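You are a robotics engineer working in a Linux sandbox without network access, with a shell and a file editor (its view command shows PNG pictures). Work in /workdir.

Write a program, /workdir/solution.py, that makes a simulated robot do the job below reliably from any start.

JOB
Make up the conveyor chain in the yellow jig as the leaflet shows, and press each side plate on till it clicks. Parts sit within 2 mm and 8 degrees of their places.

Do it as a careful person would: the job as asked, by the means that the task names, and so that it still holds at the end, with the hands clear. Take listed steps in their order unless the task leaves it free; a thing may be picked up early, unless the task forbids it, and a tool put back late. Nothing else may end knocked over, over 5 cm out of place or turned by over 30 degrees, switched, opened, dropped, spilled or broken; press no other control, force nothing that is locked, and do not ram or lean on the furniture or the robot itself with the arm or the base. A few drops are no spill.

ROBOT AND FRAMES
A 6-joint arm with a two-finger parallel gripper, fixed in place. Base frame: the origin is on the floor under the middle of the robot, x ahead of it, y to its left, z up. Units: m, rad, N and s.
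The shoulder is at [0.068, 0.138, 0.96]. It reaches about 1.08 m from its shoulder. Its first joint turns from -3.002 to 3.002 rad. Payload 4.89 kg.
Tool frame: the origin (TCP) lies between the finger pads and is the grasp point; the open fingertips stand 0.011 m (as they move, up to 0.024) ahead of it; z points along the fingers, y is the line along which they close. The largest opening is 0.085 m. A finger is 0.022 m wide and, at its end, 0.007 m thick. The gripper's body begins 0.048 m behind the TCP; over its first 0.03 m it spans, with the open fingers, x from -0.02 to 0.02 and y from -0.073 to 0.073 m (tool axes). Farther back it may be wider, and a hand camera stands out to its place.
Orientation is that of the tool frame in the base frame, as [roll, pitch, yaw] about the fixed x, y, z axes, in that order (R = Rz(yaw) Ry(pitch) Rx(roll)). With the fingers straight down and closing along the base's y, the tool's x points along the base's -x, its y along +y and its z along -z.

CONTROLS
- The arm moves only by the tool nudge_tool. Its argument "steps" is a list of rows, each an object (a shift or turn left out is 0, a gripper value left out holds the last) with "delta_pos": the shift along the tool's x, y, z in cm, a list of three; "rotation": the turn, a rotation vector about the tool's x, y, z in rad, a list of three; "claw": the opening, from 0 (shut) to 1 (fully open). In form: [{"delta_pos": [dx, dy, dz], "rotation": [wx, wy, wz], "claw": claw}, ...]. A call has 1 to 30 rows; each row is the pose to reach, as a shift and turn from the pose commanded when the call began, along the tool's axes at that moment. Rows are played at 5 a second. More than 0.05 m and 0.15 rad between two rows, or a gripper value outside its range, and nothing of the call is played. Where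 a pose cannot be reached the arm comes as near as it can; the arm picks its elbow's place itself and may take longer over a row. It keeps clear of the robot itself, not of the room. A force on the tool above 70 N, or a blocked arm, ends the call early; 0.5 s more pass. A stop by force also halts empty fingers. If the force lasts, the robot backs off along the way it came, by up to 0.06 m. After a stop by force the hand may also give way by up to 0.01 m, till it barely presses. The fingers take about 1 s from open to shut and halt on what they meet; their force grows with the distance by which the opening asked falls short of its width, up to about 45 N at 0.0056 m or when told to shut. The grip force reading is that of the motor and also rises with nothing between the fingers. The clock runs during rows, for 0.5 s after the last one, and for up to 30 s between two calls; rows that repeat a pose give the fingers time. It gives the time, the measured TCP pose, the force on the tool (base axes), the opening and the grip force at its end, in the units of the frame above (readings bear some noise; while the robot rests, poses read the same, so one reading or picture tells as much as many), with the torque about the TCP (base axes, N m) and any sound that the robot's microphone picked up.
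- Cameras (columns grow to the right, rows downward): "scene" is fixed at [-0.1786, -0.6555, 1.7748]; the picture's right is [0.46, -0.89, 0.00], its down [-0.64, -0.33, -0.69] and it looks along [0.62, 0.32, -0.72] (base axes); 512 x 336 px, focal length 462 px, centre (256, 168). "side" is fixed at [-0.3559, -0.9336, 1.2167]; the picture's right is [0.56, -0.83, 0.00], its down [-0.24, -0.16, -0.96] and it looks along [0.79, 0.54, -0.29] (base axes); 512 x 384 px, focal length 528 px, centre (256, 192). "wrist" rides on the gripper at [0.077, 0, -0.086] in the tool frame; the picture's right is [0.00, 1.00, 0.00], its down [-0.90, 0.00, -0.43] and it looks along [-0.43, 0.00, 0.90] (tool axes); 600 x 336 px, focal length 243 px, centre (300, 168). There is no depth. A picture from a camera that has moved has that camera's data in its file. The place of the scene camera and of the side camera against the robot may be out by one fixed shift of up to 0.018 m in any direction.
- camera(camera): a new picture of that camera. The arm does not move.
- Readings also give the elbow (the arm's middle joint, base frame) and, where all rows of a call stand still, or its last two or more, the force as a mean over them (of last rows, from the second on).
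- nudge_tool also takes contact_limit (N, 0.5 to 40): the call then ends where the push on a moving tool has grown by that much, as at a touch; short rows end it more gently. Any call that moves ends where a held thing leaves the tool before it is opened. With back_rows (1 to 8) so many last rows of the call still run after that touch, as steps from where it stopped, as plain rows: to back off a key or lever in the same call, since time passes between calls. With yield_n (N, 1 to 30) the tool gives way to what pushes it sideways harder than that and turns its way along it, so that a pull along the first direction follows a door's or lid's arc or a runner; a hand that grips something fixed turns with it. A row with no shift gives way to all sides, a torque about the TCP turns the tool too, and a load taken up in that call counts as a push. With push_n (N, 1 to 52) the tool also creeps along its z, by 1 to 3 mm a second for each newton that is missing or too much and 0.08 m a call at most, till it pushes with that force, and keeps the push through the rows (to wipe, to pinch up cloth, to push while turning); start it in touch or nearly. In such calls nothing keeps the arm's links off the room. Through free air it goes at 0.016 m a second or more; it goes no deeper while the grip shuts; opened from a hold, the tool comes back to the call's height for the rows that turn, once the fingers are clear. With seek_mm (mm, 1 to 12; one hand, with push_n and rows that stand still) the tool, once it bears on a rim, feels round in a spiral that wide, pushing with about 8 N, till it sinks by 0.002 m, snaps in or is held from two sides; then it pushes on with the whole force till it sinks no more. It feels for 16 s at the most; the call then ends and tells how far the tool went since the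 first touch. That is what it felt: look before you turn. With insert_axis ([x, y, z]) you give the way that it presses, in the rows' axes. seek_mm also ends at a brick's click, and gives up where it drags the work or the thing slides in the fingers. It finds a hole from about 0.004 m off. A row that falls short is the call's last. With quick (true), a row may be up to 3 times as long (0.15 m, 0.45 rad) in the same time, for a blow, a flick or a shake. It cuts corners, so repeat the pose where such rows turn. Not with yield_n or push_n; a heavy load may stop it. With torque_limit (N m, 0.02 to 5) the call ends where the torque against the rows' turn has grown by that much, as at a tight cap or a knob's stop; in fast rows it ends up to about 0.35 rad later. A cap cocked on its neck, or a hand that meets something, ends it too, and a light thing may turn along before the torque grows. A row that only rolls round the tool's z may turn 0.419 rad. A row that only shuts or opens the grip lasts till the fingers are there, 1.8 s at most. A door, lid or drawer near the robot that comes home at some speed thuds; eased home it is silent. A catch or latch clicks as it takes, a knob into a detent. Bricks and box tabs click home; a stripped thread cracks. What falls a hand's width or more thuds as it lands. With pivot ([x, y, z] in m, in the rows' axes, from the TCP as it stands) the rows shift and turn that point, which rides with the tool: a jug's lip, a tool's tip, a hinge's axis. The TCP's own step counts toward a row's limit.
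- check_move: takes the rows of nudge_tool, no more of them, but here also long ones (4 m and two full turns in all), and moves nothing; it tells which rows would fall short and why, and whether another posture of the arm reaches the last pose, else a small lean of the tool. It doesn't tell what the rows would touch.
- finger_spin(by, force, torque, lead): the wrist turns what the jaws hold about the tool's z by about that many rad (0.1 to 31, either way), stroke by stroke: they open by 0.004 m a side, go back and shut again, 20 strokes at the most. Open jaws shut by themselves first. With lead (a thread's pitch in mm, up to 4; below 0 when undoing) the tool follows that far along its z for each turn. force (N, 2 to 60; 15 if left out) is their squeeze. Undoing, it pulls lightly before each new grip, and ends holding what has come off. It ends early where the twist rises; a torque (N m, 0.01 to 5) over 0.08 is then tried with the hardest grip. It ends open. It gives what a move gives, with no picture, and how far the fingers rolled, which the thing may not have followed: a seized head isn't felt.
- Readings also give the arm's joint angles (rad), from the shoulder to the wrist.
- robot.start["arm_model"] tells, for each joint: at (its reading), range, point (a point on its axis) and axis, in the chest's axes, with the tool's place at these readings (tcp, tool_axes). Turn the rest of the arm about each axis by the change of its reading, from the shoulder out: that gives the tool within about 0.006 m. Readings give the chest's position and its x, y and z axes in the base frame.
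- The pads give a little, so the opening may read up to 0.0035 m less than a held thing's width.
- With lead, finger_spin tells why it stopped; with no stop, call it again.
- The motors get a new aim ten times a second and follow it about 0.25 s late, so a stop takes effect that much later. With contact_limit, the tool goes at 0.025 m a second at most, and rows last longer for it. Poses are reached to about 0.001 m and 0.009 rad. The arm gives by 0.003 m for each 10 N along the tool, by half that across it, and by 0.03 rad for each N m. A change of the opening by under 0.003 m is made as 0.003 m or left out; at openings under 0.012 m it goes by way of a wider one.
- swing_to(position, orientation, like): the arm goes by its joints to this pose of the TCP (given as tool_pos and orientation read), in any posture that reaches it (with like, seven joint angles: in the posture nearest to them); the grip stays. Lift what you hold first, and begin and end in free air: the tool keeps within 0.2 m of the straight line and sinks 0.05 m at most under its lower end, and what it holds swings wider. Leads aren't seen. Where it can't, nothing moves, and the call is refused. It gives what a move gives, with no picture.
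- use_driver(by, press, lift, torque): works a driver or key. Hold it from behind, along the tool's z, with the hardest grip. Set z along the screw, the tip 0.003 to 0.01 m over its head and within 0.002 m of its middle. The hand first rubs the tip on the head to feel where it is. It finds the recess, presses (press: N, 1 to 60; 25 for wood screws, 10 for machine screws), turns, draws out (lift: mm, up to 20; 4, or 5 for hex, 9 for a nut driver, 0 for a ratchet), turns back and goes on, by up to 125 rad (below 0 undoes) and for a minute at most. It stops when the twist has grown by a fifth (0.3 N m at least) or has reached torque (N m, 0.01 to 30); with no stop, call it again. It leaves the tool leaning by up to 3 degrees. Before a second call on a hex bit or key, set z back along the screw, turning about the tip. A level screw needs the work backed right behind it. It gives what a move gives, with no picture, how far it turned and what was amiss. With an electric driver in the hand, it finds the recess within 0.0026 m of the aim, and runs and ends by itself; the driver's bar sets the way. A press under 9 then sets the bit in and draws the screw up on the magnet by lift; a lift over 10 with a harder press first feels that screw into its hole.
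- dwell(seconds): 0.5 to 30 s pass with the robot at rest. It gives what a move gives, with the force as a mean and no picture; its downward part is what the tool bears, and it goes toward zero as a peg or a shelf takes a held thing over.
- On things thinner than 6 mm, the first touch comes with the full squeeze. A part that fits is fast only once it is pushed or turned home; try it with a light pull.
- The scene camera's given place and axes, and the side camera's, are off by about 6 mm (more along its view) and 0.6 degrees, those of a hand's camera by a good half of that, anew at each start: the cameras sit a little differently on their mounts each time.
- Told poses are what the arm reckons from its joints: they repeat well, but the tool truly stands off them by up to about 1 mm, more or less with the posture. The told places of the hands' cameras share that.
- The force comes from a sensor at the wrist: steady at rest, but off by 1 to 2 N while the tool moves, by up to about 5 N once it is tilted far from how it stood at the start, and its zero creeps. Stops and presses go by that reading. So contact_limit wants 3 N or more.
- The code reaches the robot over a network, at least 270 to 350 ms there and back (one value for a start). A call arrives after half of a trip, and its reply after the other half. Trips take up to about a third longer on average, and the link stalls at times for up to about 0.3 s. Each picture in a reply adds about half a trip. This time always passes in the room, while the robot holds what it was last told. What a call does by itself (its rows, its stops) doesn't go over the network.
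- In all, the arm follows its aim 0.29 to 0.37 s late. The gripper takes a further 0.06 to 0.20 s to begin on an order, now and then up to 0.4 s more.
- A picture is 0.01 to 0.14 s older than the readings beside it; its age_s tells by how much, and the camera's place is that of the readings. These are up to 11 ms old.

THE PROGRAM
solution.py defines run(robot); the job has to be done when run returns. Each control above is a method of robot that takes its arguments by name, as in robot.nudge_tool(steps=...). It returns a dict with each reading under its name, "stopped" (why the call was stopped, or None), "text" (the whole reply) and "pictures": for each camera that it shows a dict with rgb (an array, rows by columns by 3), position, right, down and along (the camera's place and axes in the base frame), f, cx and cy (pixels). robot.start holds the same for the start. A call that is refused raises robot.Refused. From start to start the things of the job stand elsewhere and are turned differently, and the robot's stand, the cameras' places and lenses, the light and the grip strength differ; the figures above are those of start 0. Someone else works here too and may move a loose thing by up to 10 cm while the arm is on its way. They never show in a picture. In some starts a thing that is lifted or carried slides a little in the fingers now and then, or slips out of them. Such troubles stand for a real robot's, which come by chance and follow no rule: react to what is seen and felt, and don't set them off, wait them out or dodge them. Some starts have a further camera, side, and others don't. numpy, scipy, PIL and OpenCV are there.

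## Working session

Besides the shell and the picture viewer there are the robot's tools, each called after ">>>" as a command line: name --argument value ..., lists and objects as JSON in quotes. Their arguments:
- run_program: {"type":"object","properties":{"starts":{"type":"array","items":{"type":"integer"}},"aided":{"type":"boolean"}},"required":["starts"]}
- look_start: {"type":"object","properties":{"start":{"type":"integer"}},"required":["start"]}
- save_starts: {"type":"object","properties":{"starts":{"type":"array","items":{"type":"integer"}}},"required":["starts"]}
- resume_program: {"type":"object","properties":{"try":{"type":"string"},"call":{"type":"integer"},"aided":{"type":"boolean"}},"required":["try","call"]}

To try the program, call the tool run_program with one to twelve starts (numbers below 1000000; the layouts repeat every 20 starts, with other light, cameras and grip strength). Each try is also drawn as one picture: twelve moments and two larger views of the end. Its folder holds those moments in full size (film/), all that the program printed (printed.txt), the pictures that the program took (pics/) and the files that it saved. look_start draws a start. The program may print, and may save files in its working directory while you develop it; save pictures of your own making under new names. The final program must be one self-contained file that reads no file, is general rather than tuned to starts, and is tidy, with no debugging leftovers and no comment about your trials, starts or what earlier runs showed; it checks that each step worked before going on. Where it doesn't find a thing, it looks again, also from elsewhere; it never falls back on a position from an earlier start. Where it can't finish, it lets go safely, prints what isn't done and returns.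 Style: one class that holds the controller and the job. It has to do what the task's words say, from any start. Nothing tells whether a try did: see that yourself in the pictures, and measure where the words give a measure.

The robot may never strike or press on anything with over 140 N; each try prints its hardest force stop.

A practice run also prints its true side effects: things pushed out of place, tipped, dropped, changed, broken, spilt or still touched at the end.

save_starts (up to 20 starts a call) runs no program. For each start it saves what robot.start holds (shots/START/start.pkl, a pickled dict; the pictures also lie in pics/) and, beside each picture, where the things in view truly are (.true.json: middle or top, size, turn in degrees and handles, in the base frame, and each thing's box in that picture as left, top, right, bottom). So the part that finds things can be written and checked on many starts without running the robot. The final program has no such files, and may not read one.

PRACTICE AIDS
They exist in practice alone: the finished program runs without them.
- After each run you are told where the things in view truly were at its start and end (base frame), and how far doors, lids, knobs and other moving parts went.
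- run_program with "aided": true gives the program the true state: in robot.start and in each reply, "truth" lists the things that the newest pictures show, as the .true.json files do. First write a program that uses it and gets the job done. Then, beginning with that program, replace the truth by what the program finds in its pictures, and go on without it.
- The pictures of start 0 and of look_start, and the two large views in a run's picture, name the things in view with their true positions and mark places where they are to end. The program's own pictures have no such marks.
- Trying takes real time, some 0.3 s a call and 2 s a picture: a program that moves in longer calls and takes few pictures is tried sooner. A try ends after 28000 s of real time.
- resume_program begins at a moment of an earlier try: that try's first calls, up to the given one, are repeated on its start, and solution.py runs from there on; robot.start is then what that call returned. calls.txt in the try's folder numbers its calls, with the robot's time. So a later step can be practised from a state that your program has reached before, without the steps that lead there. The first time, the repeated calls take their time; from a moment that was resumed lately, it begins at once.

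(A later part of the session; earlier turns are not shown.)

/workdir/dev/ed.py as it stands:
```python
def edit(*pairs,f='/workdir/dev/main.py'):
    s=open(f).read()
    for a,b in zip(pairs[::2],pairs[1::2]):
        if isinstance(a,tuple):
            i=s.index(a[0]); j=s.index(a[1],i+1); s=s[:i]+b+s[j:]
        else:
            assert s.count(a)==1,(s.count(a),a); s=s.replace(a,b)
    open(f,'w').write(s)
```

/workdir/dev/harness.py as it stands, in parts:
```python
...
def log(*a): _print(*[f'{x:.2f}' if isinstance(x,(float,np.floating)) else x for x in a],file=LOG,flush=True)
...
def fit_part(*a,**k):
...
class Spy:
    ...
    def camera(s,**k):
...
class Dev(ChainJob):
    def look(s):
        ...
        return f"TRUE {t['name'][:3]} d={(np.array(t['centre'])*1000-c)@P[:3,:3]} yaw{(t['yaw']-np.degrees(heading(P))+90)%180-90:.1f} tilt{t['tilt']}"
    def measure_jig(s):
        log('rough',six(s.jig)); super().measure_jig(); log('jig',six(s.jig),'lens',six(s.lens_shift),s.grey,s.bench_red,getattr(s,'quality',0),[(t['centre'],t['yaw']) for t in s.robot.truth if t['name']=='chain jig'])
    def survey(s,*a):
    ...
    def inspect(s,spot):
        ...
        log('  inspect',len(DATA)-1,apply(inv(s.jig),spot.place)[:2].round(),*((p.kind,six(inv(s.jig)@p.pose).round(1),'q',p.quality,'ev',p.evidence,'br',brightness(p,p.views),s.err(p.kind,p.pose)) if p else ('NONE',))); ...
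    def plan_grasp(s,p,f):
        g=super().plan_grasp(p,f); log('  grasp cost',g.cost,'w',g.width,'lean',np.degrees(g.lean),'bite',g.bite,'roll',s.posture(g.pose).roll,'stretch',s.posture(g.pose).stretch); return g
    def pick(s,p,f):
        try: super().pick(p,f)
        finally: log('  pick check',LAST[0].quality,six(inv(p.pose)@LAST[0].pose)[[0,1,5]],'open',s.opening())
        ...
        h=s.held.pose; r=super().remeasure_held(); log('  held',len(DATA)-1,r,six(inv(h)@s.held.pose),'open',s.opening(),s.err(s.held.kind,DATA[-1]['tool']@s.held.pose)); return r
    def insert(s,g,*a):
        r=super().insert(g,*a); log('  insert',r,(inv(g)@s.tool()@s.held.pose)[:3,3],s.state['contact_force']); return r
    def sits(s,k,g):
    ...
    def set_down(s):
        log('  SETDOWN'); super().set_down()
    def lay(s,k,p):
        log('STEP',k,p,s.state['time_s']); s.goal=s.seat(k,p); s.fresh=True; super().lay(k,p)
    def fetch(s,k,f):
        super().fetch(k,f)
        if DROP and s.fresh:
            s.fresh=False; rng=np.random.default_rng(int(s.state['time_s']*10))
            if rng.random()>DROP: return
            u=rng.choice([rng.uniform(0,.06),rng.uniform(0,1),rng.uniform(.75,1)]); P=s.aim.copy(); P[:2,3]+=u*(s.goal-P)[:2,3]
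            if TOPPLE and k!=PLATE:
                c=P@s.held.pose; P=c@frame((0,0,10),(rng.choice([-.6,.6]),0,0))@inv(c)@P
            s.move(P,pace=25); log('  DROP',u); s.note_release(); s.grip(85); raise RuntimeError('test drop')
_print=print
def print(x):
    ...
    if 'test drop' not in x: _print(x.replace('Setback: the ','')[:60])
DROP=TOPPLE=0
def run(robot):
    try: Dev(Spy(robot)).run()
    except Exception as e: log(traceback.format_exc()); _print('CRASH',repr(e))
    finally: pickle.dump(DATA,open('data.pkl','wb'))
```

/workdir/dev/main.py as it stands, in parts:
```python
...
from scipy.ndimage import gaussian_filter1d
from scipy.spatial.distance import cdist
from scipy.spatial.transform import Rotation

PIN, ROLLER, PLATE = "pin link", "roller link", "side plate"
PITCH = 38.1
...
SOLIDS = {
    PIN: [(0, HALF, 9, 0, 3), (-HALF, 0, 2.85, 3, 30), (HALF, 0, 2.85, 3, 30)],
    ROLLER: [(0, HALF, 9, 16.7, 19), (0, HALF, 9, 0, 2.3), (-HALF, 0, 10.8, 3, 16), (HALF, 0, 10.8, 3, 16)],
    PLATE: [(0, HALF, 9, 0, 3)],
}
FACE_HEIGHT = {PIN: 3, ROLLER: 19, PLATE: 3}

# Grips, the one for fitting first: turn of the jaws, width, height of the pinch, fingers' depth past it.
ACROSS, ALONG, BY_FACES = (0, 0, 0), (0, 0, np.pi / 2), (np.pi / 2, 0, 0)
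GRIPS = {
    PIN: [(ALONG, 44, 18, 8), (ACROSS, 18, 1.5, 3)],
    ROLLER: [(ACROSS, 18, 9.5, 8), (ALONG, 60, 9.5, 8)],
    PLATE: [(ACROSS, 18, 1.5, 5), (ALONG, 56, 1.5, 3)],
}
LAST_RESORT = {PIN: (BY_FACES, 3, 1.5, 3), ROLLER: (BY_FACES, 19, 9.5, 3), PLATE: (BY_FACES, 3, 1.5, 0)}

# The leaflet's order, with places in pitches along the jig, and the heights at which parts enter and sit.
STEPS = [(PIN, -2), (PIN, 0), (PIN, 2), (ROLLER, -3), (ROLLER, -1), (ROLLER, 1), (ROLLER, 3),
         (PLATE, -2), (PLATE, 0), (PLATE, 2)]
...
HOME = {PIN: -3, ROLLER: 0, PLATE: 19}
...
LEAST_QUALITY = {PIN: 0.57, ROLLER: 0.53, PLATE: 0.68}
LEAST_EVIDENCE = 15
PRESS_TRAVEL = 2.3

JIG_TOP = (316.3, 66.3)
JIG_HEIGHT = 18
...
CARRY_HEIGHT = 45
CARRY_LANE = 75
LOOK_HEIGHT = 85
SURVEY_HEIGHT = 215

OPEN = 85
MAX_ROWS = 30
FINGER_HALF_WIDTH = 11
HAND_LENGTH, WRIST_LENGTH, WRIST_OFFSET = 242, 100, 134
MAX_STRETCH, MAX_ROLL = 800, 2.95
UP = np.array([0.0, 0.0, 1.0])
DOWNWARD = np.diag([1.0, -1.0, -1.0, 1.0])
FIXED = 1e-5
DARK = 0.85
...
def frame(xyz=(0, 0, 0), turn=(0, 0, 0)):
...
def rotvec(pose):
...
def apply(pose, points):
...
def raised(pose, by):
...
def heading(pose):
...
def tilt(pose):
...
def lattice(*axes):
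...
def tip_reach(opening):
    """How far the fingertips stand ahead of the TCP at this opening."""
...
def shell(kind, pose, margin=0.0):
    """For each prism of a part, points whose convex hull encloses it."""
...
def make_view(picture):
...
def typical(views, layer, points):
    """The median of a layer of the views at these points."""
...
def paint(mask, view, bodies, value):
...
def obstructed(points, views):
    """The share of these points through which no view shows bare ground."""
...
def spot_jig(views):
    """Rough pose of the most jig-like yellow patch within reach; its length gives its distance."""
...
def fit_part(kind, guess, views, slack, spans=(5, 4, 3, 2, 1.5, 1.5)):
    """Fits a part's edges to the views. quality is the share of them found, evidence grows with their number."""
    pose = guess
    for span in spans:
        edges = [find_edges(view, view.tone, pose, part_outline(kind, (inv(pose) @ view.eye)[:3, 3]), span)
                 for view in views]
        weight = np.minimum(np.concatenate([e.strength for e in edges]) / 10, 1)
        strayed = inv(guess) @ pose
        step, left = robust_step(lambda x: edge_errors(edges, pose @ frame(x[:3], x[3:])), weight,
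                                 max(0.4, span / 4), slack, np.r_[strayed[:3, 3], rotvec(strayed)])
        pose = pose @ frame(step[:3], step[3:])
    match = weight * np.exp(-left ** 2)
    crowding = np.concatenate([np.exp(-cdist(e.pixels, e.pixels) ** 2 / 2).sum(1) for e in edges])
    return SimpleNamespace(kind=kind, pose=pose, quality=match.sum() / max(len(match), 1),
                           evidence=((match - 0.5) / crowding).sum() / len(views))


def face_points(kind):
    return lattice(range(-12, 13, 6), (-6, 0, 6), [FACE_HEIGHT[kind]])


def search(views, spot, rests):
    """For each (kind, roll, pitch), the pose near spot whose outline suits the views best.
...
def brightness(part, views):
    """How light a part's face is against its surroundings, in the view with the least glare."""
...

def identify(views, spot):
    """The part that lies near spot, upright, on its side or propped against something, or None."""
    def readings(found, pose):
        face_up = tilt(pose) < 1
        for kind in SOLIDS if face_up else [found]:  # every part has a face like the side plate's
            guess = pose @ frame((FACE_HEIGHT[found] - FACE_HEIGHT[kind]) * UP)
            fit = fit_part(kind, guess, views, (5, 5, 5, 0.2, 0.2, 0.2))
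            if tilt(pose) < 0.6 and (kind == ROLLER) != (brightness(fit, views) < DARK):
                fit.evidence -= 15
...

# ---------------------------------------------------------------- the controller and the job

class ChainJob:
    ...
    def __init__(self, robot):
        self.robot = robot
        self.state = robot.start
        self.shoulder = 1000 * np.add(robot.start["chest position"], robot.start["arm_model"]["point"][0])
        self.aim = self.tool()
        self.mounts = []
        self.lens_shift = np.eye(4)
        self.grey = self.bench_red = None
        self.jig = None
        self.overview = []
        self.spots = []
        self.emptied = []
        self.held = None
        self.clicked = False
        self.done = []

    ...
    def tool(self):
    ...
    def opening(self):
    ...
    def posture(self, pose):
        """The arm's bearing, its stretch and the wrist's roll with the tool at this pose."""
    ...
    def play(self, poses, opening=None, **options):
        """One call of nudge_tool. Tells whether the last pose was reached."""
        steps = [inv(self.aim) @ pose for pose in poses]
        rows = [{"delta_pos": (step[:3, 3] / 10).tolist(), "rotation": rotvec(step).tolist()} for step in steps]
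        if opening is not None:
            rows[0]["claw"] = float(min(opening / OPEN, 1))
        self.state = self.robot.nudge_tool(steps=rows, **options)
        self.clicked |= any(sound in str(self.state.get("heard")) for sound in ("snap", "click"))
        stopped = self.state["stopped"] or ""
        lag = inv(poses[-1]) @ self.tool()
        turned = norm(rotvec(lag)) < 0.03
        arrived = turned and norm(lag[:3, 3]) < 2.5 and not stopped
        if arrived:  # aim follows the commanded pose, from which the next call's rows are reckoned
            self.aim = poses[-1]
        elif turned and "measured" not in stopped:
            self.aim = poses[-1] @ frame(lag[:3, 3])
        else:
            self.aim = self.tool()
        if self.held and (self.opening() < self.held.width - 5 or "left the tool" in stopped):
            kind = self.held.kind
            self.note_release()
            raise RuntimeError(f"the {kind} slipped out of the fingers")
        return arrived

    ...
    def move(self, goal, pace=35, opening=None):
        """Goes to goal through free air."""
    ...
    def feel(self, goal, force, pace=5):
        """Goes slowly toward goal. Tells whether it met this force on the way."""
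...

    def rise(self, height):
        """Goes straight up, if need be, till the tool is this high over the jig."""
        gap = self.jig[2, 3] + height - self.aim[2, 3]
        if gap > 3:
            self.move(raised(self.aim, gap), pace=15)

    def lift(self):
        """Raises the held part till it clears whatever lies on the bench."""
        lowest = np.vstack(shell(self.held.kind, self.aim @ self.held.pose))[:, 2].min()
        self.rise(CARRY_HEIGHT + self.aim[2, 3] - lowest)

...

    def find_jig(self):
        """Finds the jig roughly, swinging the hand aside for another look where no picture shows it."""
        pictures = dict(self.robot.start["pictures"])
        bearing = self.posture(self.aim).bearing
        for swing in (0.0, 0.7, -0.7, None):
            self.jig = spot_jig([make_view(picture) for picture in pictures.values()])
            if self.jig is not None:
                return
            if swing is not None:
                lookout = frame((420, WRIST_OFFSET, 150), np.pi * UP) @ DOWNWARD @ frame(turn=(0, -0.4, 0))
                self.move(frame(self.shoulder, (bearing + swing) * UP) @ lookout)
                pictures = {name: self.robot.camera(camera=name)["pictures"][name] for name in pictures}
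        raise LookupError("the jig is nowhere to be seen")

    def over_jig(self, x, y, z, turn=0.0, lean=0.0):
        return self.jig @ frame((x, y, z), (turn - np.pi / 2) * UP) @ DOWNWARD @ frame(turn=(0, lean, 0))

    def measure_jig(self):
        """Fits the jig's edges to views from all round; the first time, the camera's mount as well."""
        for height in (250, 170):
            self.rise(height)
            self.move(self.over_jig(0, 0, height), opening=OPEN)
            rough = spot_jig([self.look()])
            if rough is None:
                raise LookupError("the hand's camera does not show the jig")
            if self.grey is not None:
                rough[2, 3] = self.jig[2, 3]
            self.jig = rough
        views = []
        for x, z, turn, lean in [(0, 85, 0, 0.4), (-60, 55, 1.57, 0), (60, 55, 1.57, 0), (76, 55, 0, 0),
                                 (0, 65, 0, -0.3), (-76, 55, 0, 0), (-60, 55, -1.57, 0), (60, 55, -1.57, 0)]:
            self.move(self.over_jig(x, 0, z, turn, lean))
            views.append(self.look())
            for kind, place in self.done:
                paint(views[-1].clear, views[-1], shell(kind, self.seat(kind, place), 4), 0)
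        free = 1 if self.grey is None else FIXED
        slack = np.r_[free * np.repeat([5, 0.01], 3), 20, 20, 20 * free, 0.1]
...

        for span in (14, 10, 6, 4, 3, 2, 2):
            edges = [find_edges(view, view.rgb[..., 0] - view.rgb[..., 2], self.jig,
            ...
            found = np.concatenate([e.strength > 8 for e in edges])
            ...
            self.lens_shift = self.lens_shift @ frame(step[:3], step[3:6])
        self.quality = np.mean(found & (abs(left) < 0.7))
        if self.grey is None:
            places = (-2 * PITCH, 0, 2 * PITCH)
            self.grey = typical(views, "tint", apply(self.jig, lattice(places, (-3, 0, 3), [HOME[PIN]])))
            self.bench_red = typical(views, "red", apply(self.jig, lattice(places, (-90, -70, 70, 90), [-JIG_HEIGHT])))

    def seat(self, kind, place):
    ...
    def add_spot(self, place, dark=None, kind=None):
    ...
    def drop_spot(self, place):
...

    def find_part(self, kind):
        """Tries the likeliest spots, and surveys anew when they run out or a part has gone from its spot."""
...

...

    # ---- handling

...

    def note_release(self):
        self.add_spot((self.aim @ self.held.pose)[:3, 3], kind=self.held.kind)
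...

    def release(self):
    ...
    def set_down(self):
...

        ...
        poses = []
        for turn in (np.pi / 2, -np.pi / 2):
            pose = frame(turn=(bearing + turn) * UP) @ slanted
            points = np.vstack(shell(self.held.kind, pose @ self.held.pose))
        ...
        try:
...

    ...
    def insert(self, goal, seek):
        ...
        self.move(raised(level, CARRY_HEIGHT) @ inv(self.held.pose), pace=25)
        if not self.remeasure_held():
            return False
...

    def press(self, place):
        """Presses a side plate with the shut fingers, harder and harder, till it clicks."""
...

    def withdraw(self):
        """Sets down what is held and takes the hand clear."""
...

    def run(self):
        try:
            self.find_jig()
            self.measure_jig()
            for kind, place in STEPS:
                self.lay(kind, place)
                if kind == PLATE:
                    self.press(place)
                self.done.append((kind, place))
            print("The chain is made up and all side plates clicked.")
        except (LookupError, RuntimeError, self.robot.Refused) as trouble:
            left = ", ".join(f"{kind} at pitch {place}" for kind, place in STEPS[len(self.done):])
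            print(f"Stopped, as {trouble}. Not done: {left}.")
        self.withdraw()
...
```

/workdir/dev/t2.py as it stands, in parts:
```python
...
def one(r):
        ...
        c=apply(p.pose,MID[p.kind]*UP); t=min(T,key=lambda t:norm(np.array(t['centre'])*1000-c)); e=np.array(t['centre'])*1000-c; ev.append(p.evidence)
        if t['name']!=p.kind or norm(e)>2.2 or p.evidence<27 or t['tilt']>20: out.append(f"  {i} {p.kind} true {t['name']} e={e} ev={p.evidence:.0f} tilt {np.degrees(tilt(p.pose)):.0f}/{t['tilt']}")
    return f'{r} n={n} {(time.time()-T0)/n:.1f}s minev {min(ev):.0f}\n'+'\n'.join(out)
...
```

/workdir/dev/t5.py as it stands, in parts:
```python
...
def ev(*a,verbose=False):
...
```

```bash
cd /workdir/dev && python -c "
import t5
from t5 import *
def sc(f,full,base,gw,p):
    m=np.minimum(f['s']/full,1)*np.exp(-f['left']**2); return ((m-base)/f['cr']**p).sum()/2-f['pen']-gw*np.mean(f['g'])**2
t5.sc=sc
for a in [(10,.5,0,0),(6,.4,25,1),(6,.4,30,.5),(6,.4,45,0),(6,.45,40,0),(7,.4,45,0)]:
    ev(*a); M={k:[] for k in SOLIDS}
    for r,i,rows in F:
        s=np.array([sc(f,*a) for f in rows]); e=np.array([f['err'] for f in rows]); k=rows[s.argmax()]['kind']
        if e[s.argmax()]<4 and s.max()>12: M[k].append(s.max()-max(x for x,f in zip(s,rows) if f['kind']!=k))
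    print('    ',{k:np.sort(v)[:4].round() for k,v in M.items()})
"
```

```text
141
(10, 0.5, 0, 0) wrong 2 true [0.0, 0.6, 5.5, 6.8, 16.0, 20.0, 26.3, 27.8, 27.8] false [41.0, 36.2, 26.6, 24.4, 8.0]
     {'pin link': array([8., 8., 9., 9.]), 'roller link': array([ 8., 18., 19., 20.]), 'side plate': array([18., 19., 25., 25.])}
(6, 0.4, 25, 1) wrong 1 true [-0.1, 20.0, 23.5, 24.5, 25.2, 25.2, 26.0, 26.0, 28.7] false [11.2, 4.7, 3.5, -0.3, -2.1]
     {'pin link': array([3., 5., 5., 5.]), 'roller link': array([14., 15., 15., 15.]), 'side plate': array([14., 15., 15., 19.])}
(6, 0.4, 30, 0.5) wrong 1 true [-0.1, 21.0, 25.8, 28.1, 29.3, 30.1, 30.1, 30.5, 32.9] false [9.1, 4.8, 4.1, 3.4, -0.2]
     {'pin link': array([ 7.,  9.,  9., 10.]), 'roller link': array([20., 20., 21., 21.]), 'side plate': array([18., 18., 19., 19.])}
(6, 0.4, 45, 0) wrong 1 true [-0.2, 20.7, 28.1, 30.5, 34.2, 35.2, 35.2, 36.9, 39.7] false [10.6, 9.6, 7.6, 4.7, -0.2]
     {'pin link': array([13., 14., 15., 16.]), 'roller link': array([27., 29., 31., 32.]), 'side plate': array([15., 15., 15., 16.])}
(6, 0.45, 40, 0) wrong 1 true [-0.2, 13.4, 20.7, 23.1, 29.6, 30.2, 30.8, 31.4, 31.4] false [8.6, 5.6, 4.1, -0.1, -1.4]
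     {'pin link': array([11., 12., 13., 14.]), 'roller link': array([24., 26., 27., 28.]), 'side plate': array([16., 17., 19., 19.])}
(7, 0.4, 45, 0) wrong 1 true [-0.2, 17.4, 24.4, 26.8, 33.8, 34.2, 35.2, 35.2, 38.8] false [10.3, 8.3, 7.0, 4.6, -0.6]
     {'pin link': array([13., 14., 15., 15.]), 'roller link': array([27., 28., 31., 31.]), 'side plate': array([15., 15., 17., 17.])}
```

```bash
cd /workdir/dev && python -c "
from t5 import *
def sc(f): return (np.minimum(f['s']/6,1)*np.exp(-f['left']**2)-.4).sum()/2-f['pen']
for r,i,rows in F:
    B=[f for f in rows if f['err']>20 and sc(f)>14 and np.mean(f['g'])>.6]
    if B and min(f['err'] for f in rows)>3: print(r,i,sorted({(round(np.degrees(tilt(f['pose']))/5)*5,round(sc(f)),f['kind'][0]) for f in B}))
"
```

```text
141
013_start40 88 [(85, 14, 'r')]
013_start40 173 [(65, 38, 's'), (65, 39, 's'), (70, 26, 's'), (70, 40, 's'), (75, 24, 'p'), (75, 25, 'p'), (80, 16, 'p'), (80, 24, 'p'), (85, 17, 'p'), (85, 18, 'p')]
013_start41 39 [(70, 22, 's'), (80, 23, 'p'), (85, 15, 'p'), (85, 43, 's'), (85, 46, 's'), (85, 53, 's')]
013_start42 64 [(50, 14, 's'), (50, 15, 's')]
013_start42 80 [(85, 30, 'p')]
011_start44 41 [(50, 29, 'p'), (55, 56, 's'), (60, 50, 's')]
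```

```bash
cd /workdir/dev && cat > e3.py <<'E'
from ed import edit
edit(
('    match = weight * np.exp(-left ** 2)','def face_points'),
'''    close = np.exp(-left ** 2)
    return SimpleNamespace(kind=kind, pose=pose, quality=weight @ close / max(len(close), 1),
                           evidence=(np.minimum(weight / 0.6, 1) * close - 0.4).sum() / len(views))


''',
'from scipy.spatial.distance import cdist\n','',
('def identify(','# ---------------------------------------------------------------- the controller'),
'''def bare_share(part, view):
    """The share of a part's silhouette that shows bare ground."""
    inside = np.zeros_like(view.clear)
    paint(inside, view, shell(part.kind, part.pose, -0.7), 1)
    return np.average(view.ground, weights=inside * view.clear + 1e-9)


def readings(found, pose, views):
    """Fits of the kinds that could show the face of a part found at pose, less what speaks against them."""
    for kind in SOLIDS if tilt(pose) < 1 else [found]:
        guess = pose @ frame((FACE_HEIGHT[found] - FACE_HEIGHT[kind]) * UP)
        fit = fit_part(kind, guess, views, (5, 5, 5, 0.2, 0.2, 0.2))
        if kind == PLATE and tilt(fit.pose) > 0.8:  # seen on edge, it would suit any straight line
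            fit.evidence -= 15
        if tilt(fit.pose) < 0.6 and (kind == ROLLER) != (brightness(fit, views) < DARK):
            fit.evidence -= 15
        fit.evidence -= 45 * np.mean([bare_share(fit, view) for view in views]) ** 2
        yield fit


def identify(views, spot):
    """The part that lies near spot, upright, on its side or propped against something, or None."""
    fits = []
    for rests in RESTS:
        rests = sorted({(kind, a * roll, b * pitch) for kind, roll, pitch in rests for a in (1, -1) for b in (1, -1)})
        for found, pose in search(views, spot, rests):
            fits.extend(readings(found, pose, views))
        best = max(fits, key=lambda fit: fit.evidence)
        for shift in (-3, 0, 3):
            fits.extend(readings(best.kind, raised(best.pose, shift), views))
        best = max(fits, key=lambda fit: fit.evidence)
        if best.evidence > AMPLE_EVIDENCE:
            break
    if best.evidence < LEAST_EVIDENCE:
        return None
    if tilt(best.pose) < 0.1:
        level = frame(best.pose[:3, 3], heading(best.pose) * UP)
        return fit_part(best.kind, level, views, (3, 3, 3, FIXED, FIXED, 0.1), (3, 2, 1.5, 1.5))
    return best


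''',
'LEAST_EVIDENCE = 15\n','LEAST_EVIDENCE, AMPLE_EVIDENCE = 16, 45\n',
'''# Grips, the one''','''# Ways in which a part may lie (kind, roll, pitch): upright, toppled, propped. Face up, all look like a side plate.
RESTS = [
    [(PLATE, 0, 0)],
    [(PLATE, 0.45, 0), (PLATE, 0, 0.3), (ROLLER, 1.57, 0), (PIN, 1.78, 0)],
    [(PLATE, 0.9, 0), (PLATE, 0, 0.6), (ROLLER, 1.1, 0), (ROLLER, 1.57, 0.3), (PIN, 1.2, 0), (PIN, 1.78, 0.3),
     (PIN, 2.2, 0)],
]

# Grips, the one''',
# ---- class
'''        self.held = None
        self.clicked = False
''','''        self.failed_grasps = []
        self.held = None
        self.clicked = self.disturbed = False
''',
('    def rise(','    def lift('),
'''    def within_reach(self, pose):
        """The pose, drawn in toward the robot if it would overstretch the arm."""
        arm = self.posture(pose)
        return frame(np.cross(UP, arm.side) * 1.2 * max(arm.stretch - MAX_STRETCH, 0)) @ pose

    def rise(self, height):
        """Goes up, if need be, till the tool is this high over the jig."""
        gap = self.jig[2, 3] + height - self.aim[2, 3]
        if gap > 3:
            self.move(self.within_reach(raised(self.aim, gap)), pace=15)

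''',
('    def find_jig(','    def over_jig('),
'''    def locate_jig(self):
        """Measures the jig where it was last seen; failing that, swings the hand about and looks for it anew."""
        bearing = self.posture(self.aim).bearing
        lookout = frame((420, WRIST_OFFSET, 150), np.pi * UP) @ DOWNWARD @ frame(turn=(0, -0.4, 0))
        swings = [0.0, 0.7, -0.7]
        while self.jig is None or not self.measure_jig():
            if not swings:
                raise LookupError("the jig is nowhere to be seen")
            self.move(frame(self.shoulder, (bearing + swings.pop(0)) * UP) @ lookout)
            self.jig = spot_jig([make_view(self.robot.camera(camera=name)["pictures"][name])
                                 for name in self.robot.start["pictures"]])

''',
('    def measure_jig(','        views = []'),
'''    def measure_jig(self):
        """Fits the jig's edges to views from all round, and at first the camera's mount. Tells whether they fit."""
        for height in (250, 170):
            self.rise(height)
            self.move(self.within_reach(self.over_jig(0, 0, height)), opening=OPEN)
            rough = spot_jig([self.look()])
            if rough is None:
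                return False
            if self.grey is not None:
                rough[2, 3] = self.bench_level + JIG_HEIGHT
            self.jig = rough
''',
'''        self.quality = np.mean(found & (abs(left) < 0.7))
        if self.grey is None:
            places = (-2 * PITCH, 0, 2 * PITCH)
            self.grey = typical(views, "tint", apply(self.jig, lattice(places, (-3, 0, 3), [HOME[PIN]])))
            self.bench_red = typical(views, "red", apply(self.jig, lattice(places, (-90, -70, 70, 90), [-JIG_HEIGHT])))
''','''        fits = np.mean(found & (abs(left) < 0.7)) > 0.5
        if self.grey is None and fits:
            places = (-2 * PITCH, 0, 2 * PITCH)
            self.grey = typical(views, "tint", apply(self.jig, lattice(places, (-3, 0, 3), [HOME[PIN]])))
            self.bench_red = typical(views, "red", apply(self.jig, lattice(places, (-90, -70, 70, 90), [-JIG_HEIGHT])))
            self.bench_level = self.jig[2, 3] - JIG_HEIGHT
        elif self.grey is None:
            self.lens_shift = np.eye(4)
        return fits

    def on_jig(self, points, margin=0):
        return (abs(apply(inv(self.jig), points)[..., :2]) < np.divide(JIG_TOP, 2) + margin).all(-1)
''',
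'self.grey = self.bench_red = None','self.grey = self.bench_red = self.bench_level = None',
('    def find_part(','    # ---- handling'),
'''    def failures_near(self, place):
        return [grasp for grasp in self.failed_grasps if norm((grasp.pose[:3, 3] - place)[:2]) < 40]

    def find_part(self, kind):
        """Tries the likeliest spots, and surveys anew when they run out or a part has gone from its spot."""
        def doubt(spot):
            emptied = any(norm((spot.place - place)[:2]) < 15 for place in self.emptied)
            return (len(self.failures_near(spot.place)) // 3, spot.kind is None, spot.dark != (kind == ROLLER),
                    emptied, norm(spot.place - self.aim[:3, 3]))

        for count, shift in enumerate([None, (0, 0), (40, 40), (-40, -50), (0, 20)]):
            if shift:
                self.survey(shift)
            if count > 1:  # a part that lies on the chain makes no island of its own
                for place in range(-3, 4, 2):
                    self.add_spot(self.seat(kind, place)[:3, 3])
            while candidates := [spot for spot in self.spots if spot.kind in (None, kind)]:
                spot = min(candidates, key=doubt)
                part = self.inspect(spot)
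                if part and part.kind == kind:
                    return part
                if spot.kind and not part:
                    break
        raise LookupError(f"no loose {kind} is to be seen")

''',
('    def plan_grasp(','    def note_release('),
'''    def plan_grasp(self, part):
        """The reachable grasp with the least in its way and unlike those that failed; the one for fitting if it will do."""
        failed = self.failures_near(part.pose[:3, 3])
        grips = GRIPS[part.kind] + [LAST_RESORT[part.kind]] * bool(failed)
        underside = np.vstack(shell(part.kind, part.pose))[:, 2].min()
        for view in part.views:
            paint(view.ground, view, shell(part.kind, part.pose, 2), 1)
        grasps = []
        for grip, flip, lean, aside in product(grips, (0, np.pi), np.radians(range(-30, 91, 10)), (0, -7, 7)):
            turn, width, height, depth = grip
            if (lean or aside) and (part.kind, turn) == (ROLLER, ACROSS):  # the fingers only just fit between the rollers
                continue
            pinch = part.pose @ frame(height * UP, turn) @ frame(turn=flip * UP) @ DOWNWARD @ frame(turn=(0, lean, 0))
            if turn == BY_FACES and pinch[2, 2] > 0:
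                pinch = pinch @ DOWNWARD
            pinch = pinch @ frame((aside, 0, 0))
            slant = np.pi - tilt(pinch)
            if slant > 0.75:
                continue
            room = pinch[2, 3] - FINGER_HALF_WIDTH * abs(pinch[2, 0]) - underside + max(1.5, depth - height)
            bite = min(depth, room / np.cos(slant))
            pose = pinch @ frame((bite - tip_reach(width)) * UP)
            arm, approach = self.posture(pose), self.posture(pose @ frame(-APPROACH * UP))
            beside = np.outer((-1, 1), width / 2 + np.array([3, 8, 13])).ravel()
            fingers = apply(pinch, lattice((-11, 0, 11), beside, bite - np.arange(0, 25, 6)))
            body = apply(pose, np.r_[lattice((-20, 20), (-65, 0, 65), [-50]), lattice([100], (-50, 0, 50), [-80])])
            if (max(arm.stretch, approach.stretch) > MAX_STRETCH or abs(arm.roll) > MAX_ROLL
                    or body[:, 2].min() < self.jig[2, 3] + 30):
                continue
            in_jig = self.on_jig(fingers, 2) & (fingers[:, 2] < self.jig[2, 3] - 5)
            direct = grip == grips[0] and not lean and not aside
            repeats = sum(0.7 * (other.grip == grip) + (norm(other.pose - pose) < 5) for other in failed)
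            cost = ((not direct) + abs(lean) + slant + 0.05 * abs(aside) + 0.2 * abs(arm.roll) ** 2
                    + 0.2 * (depth - bite) + (bite < 0) + 2 * (turn == BY_FACES) + repeats
                    + 12 * (obstructed(fingers, part.views) + in_jig.mean()) + 3 * obstructed(body, self.overview))
            grasps.append(SimpleNamespace(cost=cost, pose=pose, grip=grip, width=width, lean=lean, bite=bite,
                                          direct=direct))
        if not grasps:
            raise RuntimeError(f"the {part.kind} lies out of reach")
        return min(grasps, key=lambda grasp: grasp.cost)

    def pick(self, part):
        """Takes a part and lifts it."""
        grasp = self.plan_grasp(part)
        self.move(grasp.pose @ frame(-APPROACH * UP), opening=grasp.width + 13)
        check = fit_part(part.kind, part.pose, [self.look()], (1, 1, 1, FIXED, FIXED, 0.02), (4, 3, 2, 1.5))
        if check.quality < 0.6 * part.quality:
            raise RuntimeError(f"the {part.kind} is no longer where it was seen")
        self.failed_grasps.append(grasp)
        self.disturbed |= self.on_jig(part.pose[:3, 3])
        if self.feel(grasp.pose, 5):
            if (inv(self.aim) @ grasp.pose)[2, 3] > max(grasp.bite, 0) + 3:
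                self.move(grasp.pose @ frame(-APPROACH * UP), pace=15)
                raise RuntimeError(f"something is in the fingers' way at the {part.kind}")
            self.move(raised(self.aim, 1.5))
        self.grip(0)
        if abs(self.opening() - grasp.width) > min(4, grasp.width / 2):
            self.grip(grasp.width + 13)
            raise RuntimeError(f"the fingers missed the {part.kind}")
        self.failed_grasps = []
        in_hand = inv(self.tool()) @ part.pose
        in_hand[1, 3] -= apply(in_hand, grasp.grip[2] * UP)[1]
        self.held = SimpleNamespace(kind=part.kind, pose=in_hand, width=grasp.width, lean=grasp.lean,
                                    direct=grasp.direct and tilt(part.pose) < 0.1)
        self.drop_spot(part.pose[:3, 3])
        self.emptied.append(part.pose[:3, 3])
        self.lift()

''',
('    def insert(','        if not self.remeasure_held'),
'''    def carry(self, goal):
        """Brings the held part alongside goal, keeping beside the jig so that nothing can fall on the chain."""
        x, y, _ = apply(inv(self.jig), self.aim[:3, 3])
        lane = np.copysign(CARRY_LANE, y)
        for along in (np.clip(x, -190, 190), apply(inv(self.jig), goal[:3, 3])[0]):
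            station = frame(apply(self.jig, (along, lane, CARRY_HEIGHT)), rotvec(goal))
            self.move(self.within_reach(station @ inv(self.held.pose)), pace=25)

    def insert(self, goal, seek):
        """Lowers the held part to goal, feeling for the way in if it catches. Tells whether it got there."""
        level = raised(goal, self.jig[2, 3] - goal[2, 3])
        self.lift()
        self.move(raised(level, CARRY_HEIGHT) @ inv(self.held.pose), pace=25)
''',
('    def fetch(','    def press('),'',
('    def lay(','    def withdraw('),
'''    def pending(self):
        return [step for step in STEPS if step not in self.done]

    def lay(self, kind, place):
        """Takes a part and lays it in its place, unless it is held askew and has to be set down first."""
        self.pick(self.find_part(kind))
        if self.held.direct and not self.disturbed:
            berth = self.berth(kind, place)
            goal = min((berth, berth @ frame(turn=np.pi * UP)),
                       key=lambda pose: abs(self.posture(pose @ inv(self.held.pose)).roll))
            self.carry(goal)
            self.add_spot(goal[:3, 3])
            if not any(self.insert(goal, seek) for seek in (2, 4)):
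                raise RuntimeError(f"the {kind} did not go in")
            self.release()

    def confirm(self, kind, place):
        """Counts a step as done if its part is seen in place and, being a side plate, is pressed till it clicks."""
        if not self.sits(kind, self.berth(kind, place)):
            return False
        if kind == PLATE:
            self.press(place)
        self.clicked = False
        self.drop_spot(self.seat(kind, place)[:3, 3])
        self.done.append((kind, place))
        return True

    def review(self):
        """Strikes off the links that a mishap has shifted. One that lies under another part is held by it."""
        for kind, place in sorted(self.done, key=STEPS.index, reverse=True):
            covered = any(HOME[over] > HOME[kind] and abs(other - place) <= 1 for over, other in self.done)
            if kind != PLATE and not covered and not self.sits(kind, self.seat(kind, place)):
                self.done.remove((kind, place))
                self.add_spot(self.seat(kind, place)[:3, 3])
        self.disturbed = False

    def advance(self):
        """Does the next thing: frees the hand, sees to whatever lies unchecked on the jig, or lays a part."""
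        if self.held:
            self.set_down()
        unchecked = [spot for spot in self.spots if self.on_jig(spot.place)]
        if not unchecked:
            if self.disturbed:
                self.review()
            else:
                self.lay(*self.pending()[0])
        elif not self.confirm(*self.pending()[0]):
            if not self.disturbed:
                self.locate_jig()
            self.disturbed = True
            if stray := self.inspect(unchecked[0]):
                self.pick(stray)

    def build(self):
        most, patience = 0, PATIENCE
        while self.pending():
            try:
                self.advance()
            except (RuntimeError, self.robot.Refused) as setback:
                print(f"Setback: {setback}.")
            patience = PATIENCE if len(self.done) > most else patience - 1
            most = max(most, len(self.done))
            if not patience:
                raise LookupError(f"a {self.pending()[0][0]} could not be laid in its place")

''',
('    def run(self)','def run(robot)'),
'''    def run(self):
        try:
            self.jig = spot_jig([make_view(picture) for picture in self.robot.start["pictures"].values()])
            self.locate_jig()
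            self.build()
            print("The chain is made up and all side plates clicked.")
        except (LookupError, RuntimeError, self.robot.Refused) as trouble:
            left = ", ".join(f"{kind} at pitch {place}" for kind, place in self.pending())
            print(f"Stopped, as {trouble}. Not done: {left}.")
        self.withdraw()


''',
'LOOK_HEIGHT = 85\n','APPROACH = 55\nLOOK_HEIGHT = 85\n',
'SURVEY_HEIGHT = 215\n','SURVEY_HEIGHT = 215\nPATIENCE = 20\n',
)
edit(
"super().measure_jig(); log(","r=super().measure_jig(); log(r,",
"getattr(s,'quality',0),[(t['centre'],t['yaw']) for t in s.robot.truth if t['name']=='chain jig'])","JQ[0],[(t['centre'],t['yaw']) for t in s.robot.truth if t['name']=='chain jig']); return r",
"MID={","""JQ=[0]; _rs=robust_step
def robust_step(e,w,*a):
    r=_rs(e,w,*a); JQ[0]=np.mean(w*(abs(r[1])<.7)); return r
MID={""",
"def plan_grasp(s,p,f):","def plan_grasp(s,p):","plan_grasp(p,f)","plan_grasp(p)","def pick(s,p,f)","def pick(s,p)","pick(p,f)","pick(p)",
("    def lay(s,k,p)","_print=print"),
'''    def confirm(s,k,p):
        r=super().confirm(k,p)
        if r: log('DONE',k,p,s.state['time_s'])
        return r
    def review(s):
        n=len(s.done); super().review(); log('  REVIEW struck',n-len(s.done))
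    tested=()
    def carry(s,g):
        step=s.pending()[0]; rng=np.random.default_rng(int(s.state['time_s']*10))
        if step in s.tested or rng.random()>=DROP: s.tested+=(step,); return super().carry(g)
        s.tested+=(step,); u=rng.choice([0,0,1,2,2]) if WHERE is None else WHERE
        if u==0: P=raised(s.aim,-rng.uniform(0,25)); P[:2,3]+=rng.uniform(-8,8,2)
        else:
            super().carry(g); P=s.aim.copy()
            if u==2: P[:2,3]+=rng.uniform(.4,1)*(g-P@s.held.pose)[:2,3]
        if rng.random()<TOPPLE and u:
            c=P@s.held.pose; P=raised(c@frame((0,0,10),(rng.choice([-.5,.5]),0,0))@inv(c)@P,0)
        s.move(P,pace=25); log('  DROP',u); w=s.held.width; s.note_release(); s.grip(w+10); raise RuntimeError('test drop')
''',"DROP=TOPPLE=0","DROP=TOPPLE=0; WHERE=None",f='harness.py')
E
python e3.py && OMP_NUM_THREADS=1 python t2.py 013_start4{0,1,2,8} 011_start{34,43,44,46} | awk '!/NONE near/ || ++n<8' | cut -c1-110
```

```text
013_start40 n=79 2.8s minev 18
  25 pin link true pin link e=[ 1.88  1.41 -2.57] ev=21 tilt 102/103
  36 pin link true pin link e=[-0.38 -0.62 -1.15] ev=31 tilt 103/103
  61 NONE near ('pin link', array([-228.,  -70.,   -0.]), 49, 103)
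  80 pin link true pin link e=[-0.54 -0.34  0.66] ev=28 tilt 104/103
  88 NONE near ('pin link', array([-228.,  -70.,   -0.]), 53, 103)
  90 NONE near ('pin link', array([-228.,  -70.,   -0.]), 50, 103)
  109 pin link true pin link e=[-0.57 -0.23  0.64] ev=33 tilt 104/103
  117 NONE near ('pin link', array([-228.,  -70.,   -0.]), 50, 103)
  119 NONE near ('pin link', array([-228.,  -70.,   -0.]), 49, 103)
  138 pin link true pin link e=[ 1.55  1.03 -2.36] ev=18 tilt 103/103
  146 NONE near ('pin link', array([-228.,  -70.,   -0.]), 49, 103)
  165 pin link true pin link e=[-0.74 -0.47 -0.44] ev=37 tilt 103/103
  173 pin link true pin link e=[46.93 60.43 23.9 ] ev=25 tilt 142/0
  181 NONE near ('roller link', array([-322., -156.,    4.]), 83, 0)
  200 pin link true pin link e=[ 1.36  0.7  -1.44] ev=40 tilt 107/103
  214 roller link true roller link e=[-0.7  -0.51  0.  ] ev=81 tilt 91/90
  217 roller link true roller link e=[ 0.04 -0.07  0.54] ev=74 tilt 0/180
  256 roller link true roller link e=[-0.64  0.36  1.1 ] ev=81 tilt 90/90
  281 roller link true roller link e=[-0.07 -0.2   0.11] ev=82 tilt 89/90
  284 roller link true ? e=[-649.75  184.61 -749.1 ] ev=68 tilt 0/0
013_start41 n=24 1.3s minev 37
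  25 pin link true pin link e=[-0.93 -0.5  -0.36] ev=37 tilt 102/103
  67 roller link true roller link e=[-0.39  0.42  0.6 ] ev=62 tilt 73/73
013_start42 n=23 2.3s minev 44
  91 roller link true roller link e=[ 0.36 -0.56  0.12] ev=97 tilt 81/98
  96 roller link true roller link e=[ 0.3  -0.66  1.19] ev=87 tilt 82/98
  101 roller link true roller link e=[ 0.53 -0.42  0.52] ev=96 tilt 82/98
  106 roller link true roller link e=[ 0.55 -0.68  0.65] ev=83 tilt 98/98
  111 roller link true roller link e=[ 0.5   0.01 -0.54] ev=82 tilt 83/98
  116 roller link true roller link e=[ 0.42 -0.44  0.42] ev=88 tilt 98/98
  121 roller link true roller link e=[ 0.37 -0.33  0.28] ev=91 tilt 83/98
  126 roller link true roller link e=[ 0.67 -0.6   0.69] ev=86 tilt 82/98
  131 roller link true roller link e=[ 0.64 -0.66  0.96] ev=89 tilt 98/98
  136 roller link true roller link e=[ 0.38 -0.06 -0.06] ev=82 tilt 82/98
013_start48 n=13 0.6s minev 58
011_start34 n=15 0.6s minev 50
  68 roller link true roller link e=[ 0.57 -1.11  1.89] ev=61 tilt 0/0
011_start43 n=13 0.6s minev 50
011_start44 n=18 2.4s minev 52
011_start46 n=13 0.5s minev 55
```

```bash
cd /workdir/dev && cat > e4.py <<'E'
from ed import edit
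edit(
('GRIPS = {','# The leaflet'),'''GRIPS = {
    PIN: [(ALONG, 44, 18, 8), (ACROSS, 18, 1.5, 3), (BY_FACES, 3, 1.5, 3)],
    ROLLER: [(ACROSS, 18, 9.5, 8), (ALONG, 60, 9.5, 8), (BY_FACES, 19, 9.5, 3)],
    PLATE: [(ACROSS, 18, 1.5, 5), (ALONG, 56, 1.5, 3), (BY_FACES, 3, 1.5, 0)],
}

''',
'''        grips = GRIPS[part.kind] + [LAST_RESORT[part.kind]] * bool(failed)
''','''        grips = GRIPS[part.kind]
''',
'''            if (lean or aside) and (part.kind, turn) == (ROLLER, ACROSS):  # the fingers only just fit between the rollers
''','''            if (lean or aside) and (part.kind, turn) in [(ROLLER, ACROSS), (PIN, BY_FACES)]:  # a finger just fits there
''',
'2 * (turn == BY_FACES)','(turn == BY_FACES) * (2 if failed else 5)',
'for turn in (np.pi / 2, -np.pi / 2):\n            pose = frame(turn=(bearing','for turn in (np.pi / 2, -np.pi / 2) if self.held.lean else [np.pi]:\n            pose = frame(turn=(bearing',
'self.opening() < self.held.width - 5','self.opening() < max(self.held.width - 5, 1)',
'''        for count, shift in enumerate([None, (0, 0), (40, 40), (-40, -50), (0, 20)]):
''','''        stuck = len(self.failed_grasps) % 4 == 3
        for count, shift in enumerate([(-20, 0) if stuck else None, (0, 0), (40, 40), (-40, -50), (0, 20)]):
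''')
edit("if t['name']!=p.kind or","if abs(np.degrees(tilt(p.pose))-t['tilt'])>5 or t['name']!=p.kind or",f='t2.py')
E
python e4.py; cat > rep.py <<'E'
# rep.py RUNPREFIX : short report per run
import sys,glob,re,numpy as np
for d in sorted(glob.glob(f'/workdir/runs/{sys.argv[1]}*'),key=lambda d:(d.split('_start')[0],int(d.split('start')[-1]))):
    L=[re.sub(' +',' ',l.strip()) for l in open(d+'/dbg.txt')]; T='\n'.join(L)
    f=lambda p:[float(x) for x in re.findall(p,T)] or [np.nan]
    print(d.split('/')[-1],'jigq',min(f(r'jig .*\] \S+ \S+ (\S+) \[')),'spots',f(r'survey (\d+)')[0],'ev',min(f(r' ev (\S+)')),'chk',min(f(r'pick check (\S+)')),'sit',min(f(r'sits \d+ True (\S+)')),max(f(r'sits \d+ False (\S+)')),'snap',[int(x) for x in f(r"push_n': (\d+)\} None snap") if x==x])
    s=''
    for l in L:
        w=l.split()
        if not w: continue
        if w[0]=='DONE': s+=' | '
        elif w[0]=='DROP': s+='DROP'+w[1]+' '
        elif w[0]=='survey': s+='S '
        elif w[0]=='SETDOWN': s+='dn '
        elif w[0]=='REVIEW': s+='R'+w[2]+' '
        elif w[0]=='inspect':
            m=re.search(r'\] (\w+) .*TRUE (\w+) d=\[(.*?)\].*tilt(\d+)',l)
            if 'NONE' in l: s+='0 '
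            elif m and (m[1][:3]!=m[2] or max(abs(float(x)) for x in m[3].split())>3): s+=f'WRONG#{w[1]} '
            elif m and 3<int(m[4])<177: s+=f't{m[4]} '
        elif w[0]=='SETBACK' and 'test drop' not in l: s+='!'+next((k for k in('slipped','longer','way','missed','go in','short','reach') if k in l),l)+' '
        elif 'seek_mm' in l: s+='seek '
        elif w[0]=='held' and (m:=re.search(r'\[(.*?)\]',l)) and (max(abs(float(x)) for x in m[1].split())>2.5 or w[2]=='False'): s+=f'held#{w[1]}{w[2][0]} '
        elif w[0]=='END' or 'Error' in l: s+=l[:70]
    print('    ',re.sub(' +',' ',s))
E
cd ..; cat dev/main.py dev/harness.py > solution.py; echo "DROP=.6; TOPPLE=.3" >> solution.py
```

```text
(no output)
```

>>> run_program --starts '[41,42,48,40]' --aided true

```text
start 41: the program ran to its end; ended at 783 s after 446 calls; force stops 0; side effects: none; picture: runs/015_start41/film.png
truly, at the start (base frame, m): chain jig middle [0.438, 0.339, 0.757], turned -45.0 degrees; pin link middle [0.165, 0.458, 0.775], turned -50.0 degrees; pin link middle [0.23, 0.513, 0.775], turned -50.0 degrees; pin link middle [0.295, 0.568, 0.775], turned -50.0 degrees; roller link middle [0.457, 0.435, 0.75], turned 178.0 degrees; roller link middle [0.203, 0.614, 0.762], turned -50.0 degrees; roller link middle [0.431, 0.224, 0.75], turned -43.0 degrees; roller link middle [0.697, 0.089, 0.762], turned -46.0 degrees; side plate middle [0.537, 0.068, 0.766], turned -46.0 degrees; side plate middle [0.599, 0.127, 0.766], turned -46.0 degrees; side plate middle [0.66, 0.185, 0.766], turned -46.0 degrees; parts board middle [0.201, 0.547, 0.75], turned -50.0 degrees; chain leaflet middle [0.658, 0.569, 0.873], turned -45.0 degrees
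truly, at the end (base frame, m): chain jig middle [0.438, 0.34, 0.757], turned -45.0 degrees; pin link middle [0.385, 0.394, 0.77], turned -45.0 degrees; pin link middle [0.439, 0.34, 0.77], turned -45.0 degrees; pin link middle [0.493, 0.286, 0.77], turned -45.0 degrees; roller link middle [0.412, 0.367, 0.768], turned 135.0 degrees; roller link middle [0.466, 0.313, 0.768], turned 135.0 degrees; roller link middle [0.358, 0.42, 0.768], turned 136.0 degrees; roller link middle [0.52, 0.259, 0.768], turned -46.0 degrees; side plate middle [0.493, 0.286, 0.779], turned 135.0 degrees; side plate middle [0.385, 0.394, 0.779], turned -45.0 degrees; side plate middle [0.439, 0.34, 0.779], turned -45.0 degrees; parts board middle [0.63, 0.094, 0.752], turned -46.0 degrees; chain leaflet middle [0.658, 0.569, 0.873], turned -45.0 degrees
Setback: something is in the fingers' way at the roller link
Setback: something is in the fingers' way at the side plate.
The chain is made up and all side plates clicked.

start 42: the program ran to its end; ended at 911 s after 489 calls; force stops 0; side effects: none; picture: runs/015_start42/film.png
truly, at the start (base frame, m): chain jig middle [0.474, 0.516, 0.757], turned -45.0 degrees; pin link middle [0.227, 0.618, 0.775], turned -40.0 degrees; pin link middle [0.281, 0.683, 0.775], turned -40.0 degrees; pin link middle [0.335, 0.749, 0.775], turned -40.0 degrees; roller link middle [0.309, 0.477, 0.75], turned 169.0 degrees; roller link middle [0.237, 0.778, 0.762], turned -40.0 degrees; roller link middle [0.761, 0.207, 0.75], turned -116.0 degrees; roller link middle [0.722, 0.27, 0.762], turned -53.0 degrees; side plate middle [0.561, 0.268, 0.766], turned -53.0 degrees; side plate middle [0.629, 0.319, 0.766], turned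 -53.0 degrees; side plate middle [0.697, 0.37, 0.766], turned -53.0 degrees; parts board middle [0.656, 0.283, 0.752], turned -53.0 degrees
truly, at the end (base frame, m): chain jig middle [0.474, 0.516, 0.757], turned -45.0 degrees; pin link middle [0.42, 0.571, 0.77], turned -45.0 degrees; pin link middle [0.474, 0.517, 0.77], turned -45.0 degrees; pin link middle [0.527, 0.462, 0.77], turned -45.0 degrees; roller link middle [0.393, 0.597, 0.768], turned -44.0 degrees; roller link middle [0.447, 0.544, 0.768], turned 135.0 degrees; roller link middle [0.555, 0.435, 0.768], turned 135.0 degrees; roller link middle [0.5, 0.49, 0.768], turned 134.0 degrees; side plate middle [0.474, 0.517, 0.779], turned -45.0 degrees; side plate middle [0.42, 0.571, 0.779], turned 136.0 degrees; side plate middle [0.527, 0.462, 0.779], turned 135.0 degrees; parts board middle [0.656, 0.283, 0.752], turned -53.0 degrees; chain leaflet middle [0.676, 0.74, 0.873], turned -36.0 degrees; parts board middle [0.247, 0.712, 0.75], turned -40.0 degrees
side plate slipped out of the fingers.
The chain is made up and all side plates clicked.

start 48: the program ran to its end; ended at 1122 s after 625 calls; force stops 1, the hardest at 70 N; side effects: none; picture: runs/015_start48/film.png
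truly, at the start (base frame, m): chain jig middle [0.403, 0.375, 0.757], turned -45.0 degrees; pin link middle [0.153, 0.474, 0.775], turned -41.0 degrees; pin link middle [0.209, 0.538, 0.775], turned -41.0 degrees; pin link middle [0.265, 0.601, 0.775], turned -41.0 degrees; roller link middle [0.122, 0.442, 0.762], turned -54.0 degrees; roller link middle [0.167, 0.634, 0.762], turned -41.0 degrees; roller link middle [0.64, 0.288, 0.756], turned 6.0 degrees; roller link middle [0.659, 0.117, 0.762], turned -45.0 degrees; side plate middle [0.5, 0.092, 0.766], turned -45.0 degrees; side plate middle [0.56, 0.152, 0.766], turned -45.0 degrees; side plate middle [0.62, 0.213, 0.766], turned -45.0 degrees; parts board middle [0.175, 0.567, 0.75], turned -41.0 degrees
truly, at the end (base frame, m): chain jig middle [0.403, 0.375, 0.757], turned -45.0 degrees; pin link middle [0.404, 0.375, 0.77], turned 135.0 degrees; pin link middle [0.35, 0.429, 0.77], turned -45.0 degrees; pin link middle [0.457, 0.321, 0.77], turned -45.0 degrees; roller link middle [0.377, 0.402, 0.768], turned 135.0 degrees; roller link middle [0.43, 0.348, 0.768], turned 135.0 degrees; roller link middle [0.322, 0.456, 0.768], turned 136.0 degrees; roller link middle [0.484, 0.294, 0.768], turned -46.0 degrees; side plate middle [0.457, 0.321, 0.779], turned -45.0 degrees; side plate middle [0.404, 0.375, 0.779], turned -45.0 degrees; side plate middle [0.35, 0.429, 0.779], turned -45.0 degrees; parts board middle [0.591, 0.121, 0.752], turned -45.0 degrees; chain leaflet middle [0.619, 0.605, 0.873], turned -46.0 degrees; parts board middle [0.175, 0.567, 0.75], turned -41.0 degrees
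pin link slipped out of the fingers.
pin link did not go in.
Setback: something is in the fingers' way at the side plate.
side plate slipped out of the fingers.
The chain is made up and all side plates clicked.

start 40: the program ran to its end; ended at 811 s after 366 calls; force stops 0; side effects: none; picture: runs/015_start40/film.png
truly, at the start (base frame, m): chain jig middle [0.728, -0.262, 0.757], turned -135.0 degrees; pin link middle [0.825, -0.004, 0.775], turned -128.0 degrees; pin link middle [0.892, -0.057, 0.775], turned -128.0 degrees; pin link middle [0.959, -0.109, 0.775], turned -128.0 degrees; roller link middle [0.844, 0.075, 0.762], turned -135.0 degrees; roller link middle [0.986, -0.01, 0.762], turned -128.0 degrees; roller link middle [0.402, -0.526, 0.75], turned -49.0 degrees; roller link middle [0.495, -0.516, 0.762], turned -135.0 degrees; side plate middle [0.47, -0.357, 0.766], turned -135.0 degrees; side plate middle [0.53, -0.417, 0.766], turned -135.0 degrees; side plate middle [0.59, -0.477, 0.766], turned -135.0 degrees
truly, at the end (base frame, m): chain jig middle [0.728, -0.262, 0.757], turned -135.0 degrees; pin link middle [0.782, -0.208, 0.77], turned -135.0 degrees; pin link middle [0.646, -0.194, 0.746], turned 150.0 degrees; pin link middle [0.959, -0.109, 0.775], turned -128.0 degrees; roller link middle [0.844, 0.075, 0.762], turned -135.0 degrees; roller link middle [0.986, -0.01, 0.762], turned -128.0 degrees; roller link middle [0.402, -0.526, 0.75], turned -49.0 degrees; roller link middle [0.495, -0.516, 0.762], turned -135.0 degrees; side plate middle [0.47, -0.357, 0.766], turned -135.0 degrees; side plate middle [0.53, -0.417, 0.766], turned -135.0 degrees; side plate middle [0.59, -0.477, 0.766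], turned -135.0 degrees; parts board middle [0.499, -0.449, 0.752], turned -135.0 degrees; parts board middle [0.92, -0.021, 0.75], turned -128.0 degrees; chain leaflet middle [0.953, -0.472, 0.873], turned -125.0 degrees
pin link is no longer where it was seen.
fingers missed the pin link.
fingers missed the pin link.
fingers missed the pin link.
fingers missed the pin link.
fingers missed the pin link.
fingers missed the pin link.
fingers missed the pin link.
Setback: something is in the fingers' way at the pin link.
fingers missed the pin link.
Stopped, as a pin link could not be laid in its place. Not d
```

```bash
cd /workdir/dev && python rep.py 015
```

```text
015_start40 jigq 0.8 spots 10.0 ev 17.64 chk 0.29 sit 0.78 0.28 snap []
     S DROP1 WRONG#23 !longer t103 dn | DROP2 t97 !missed t97 dn R0 t103 !missed t103 dn t103 !missed t103 dn t103 !missed t103 dn t103 !missed t103 dn t103 !missed t103 dn t103 !missed t103 dn t103 !way t103 dn t103 !missed t103 END Stopped, as a pin link could not be laid in its place. Not done: pdn 
015_start41 jigq 0.98 spots 10.0 ev 55.45 chk 0.68 sit 0.72 0.23 snap [30, 30, 30]
     S | | | DROP1 !way dn seek | | DROP0 | DROP0 | | DROP1 | DROP2 !way R0 dn | END The chain is made up and all side plates clicked.
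015_start42 jigq 0.81 spots 10.0 ev 50.89 chk 0.68 sit 0.72 0.36 snap [30, 30, 15]
     S DROP0 | DROP2 | DROP2 dn R0 | | | DROP0 0 S t90 dn | | | DROP0 | DROP1 dn !slipped | END The chain is made up and all side plates clicked.
015_start48 jigq 0.85 spots 10.0 ev 20.97 chk 0.71 sit 0.75 0.42 snap [30, 30, 30]
     S DROP2 t103 dn !slipped R0 WRONG#38 !go in dn t110 dn R0 t103 dn | | | t15 dn | | DROP2 dn R0 | seek | DROP2 dn R0 | | DROP0 !way dn !slipped | END The chain is made up and all side plates clicked.
```

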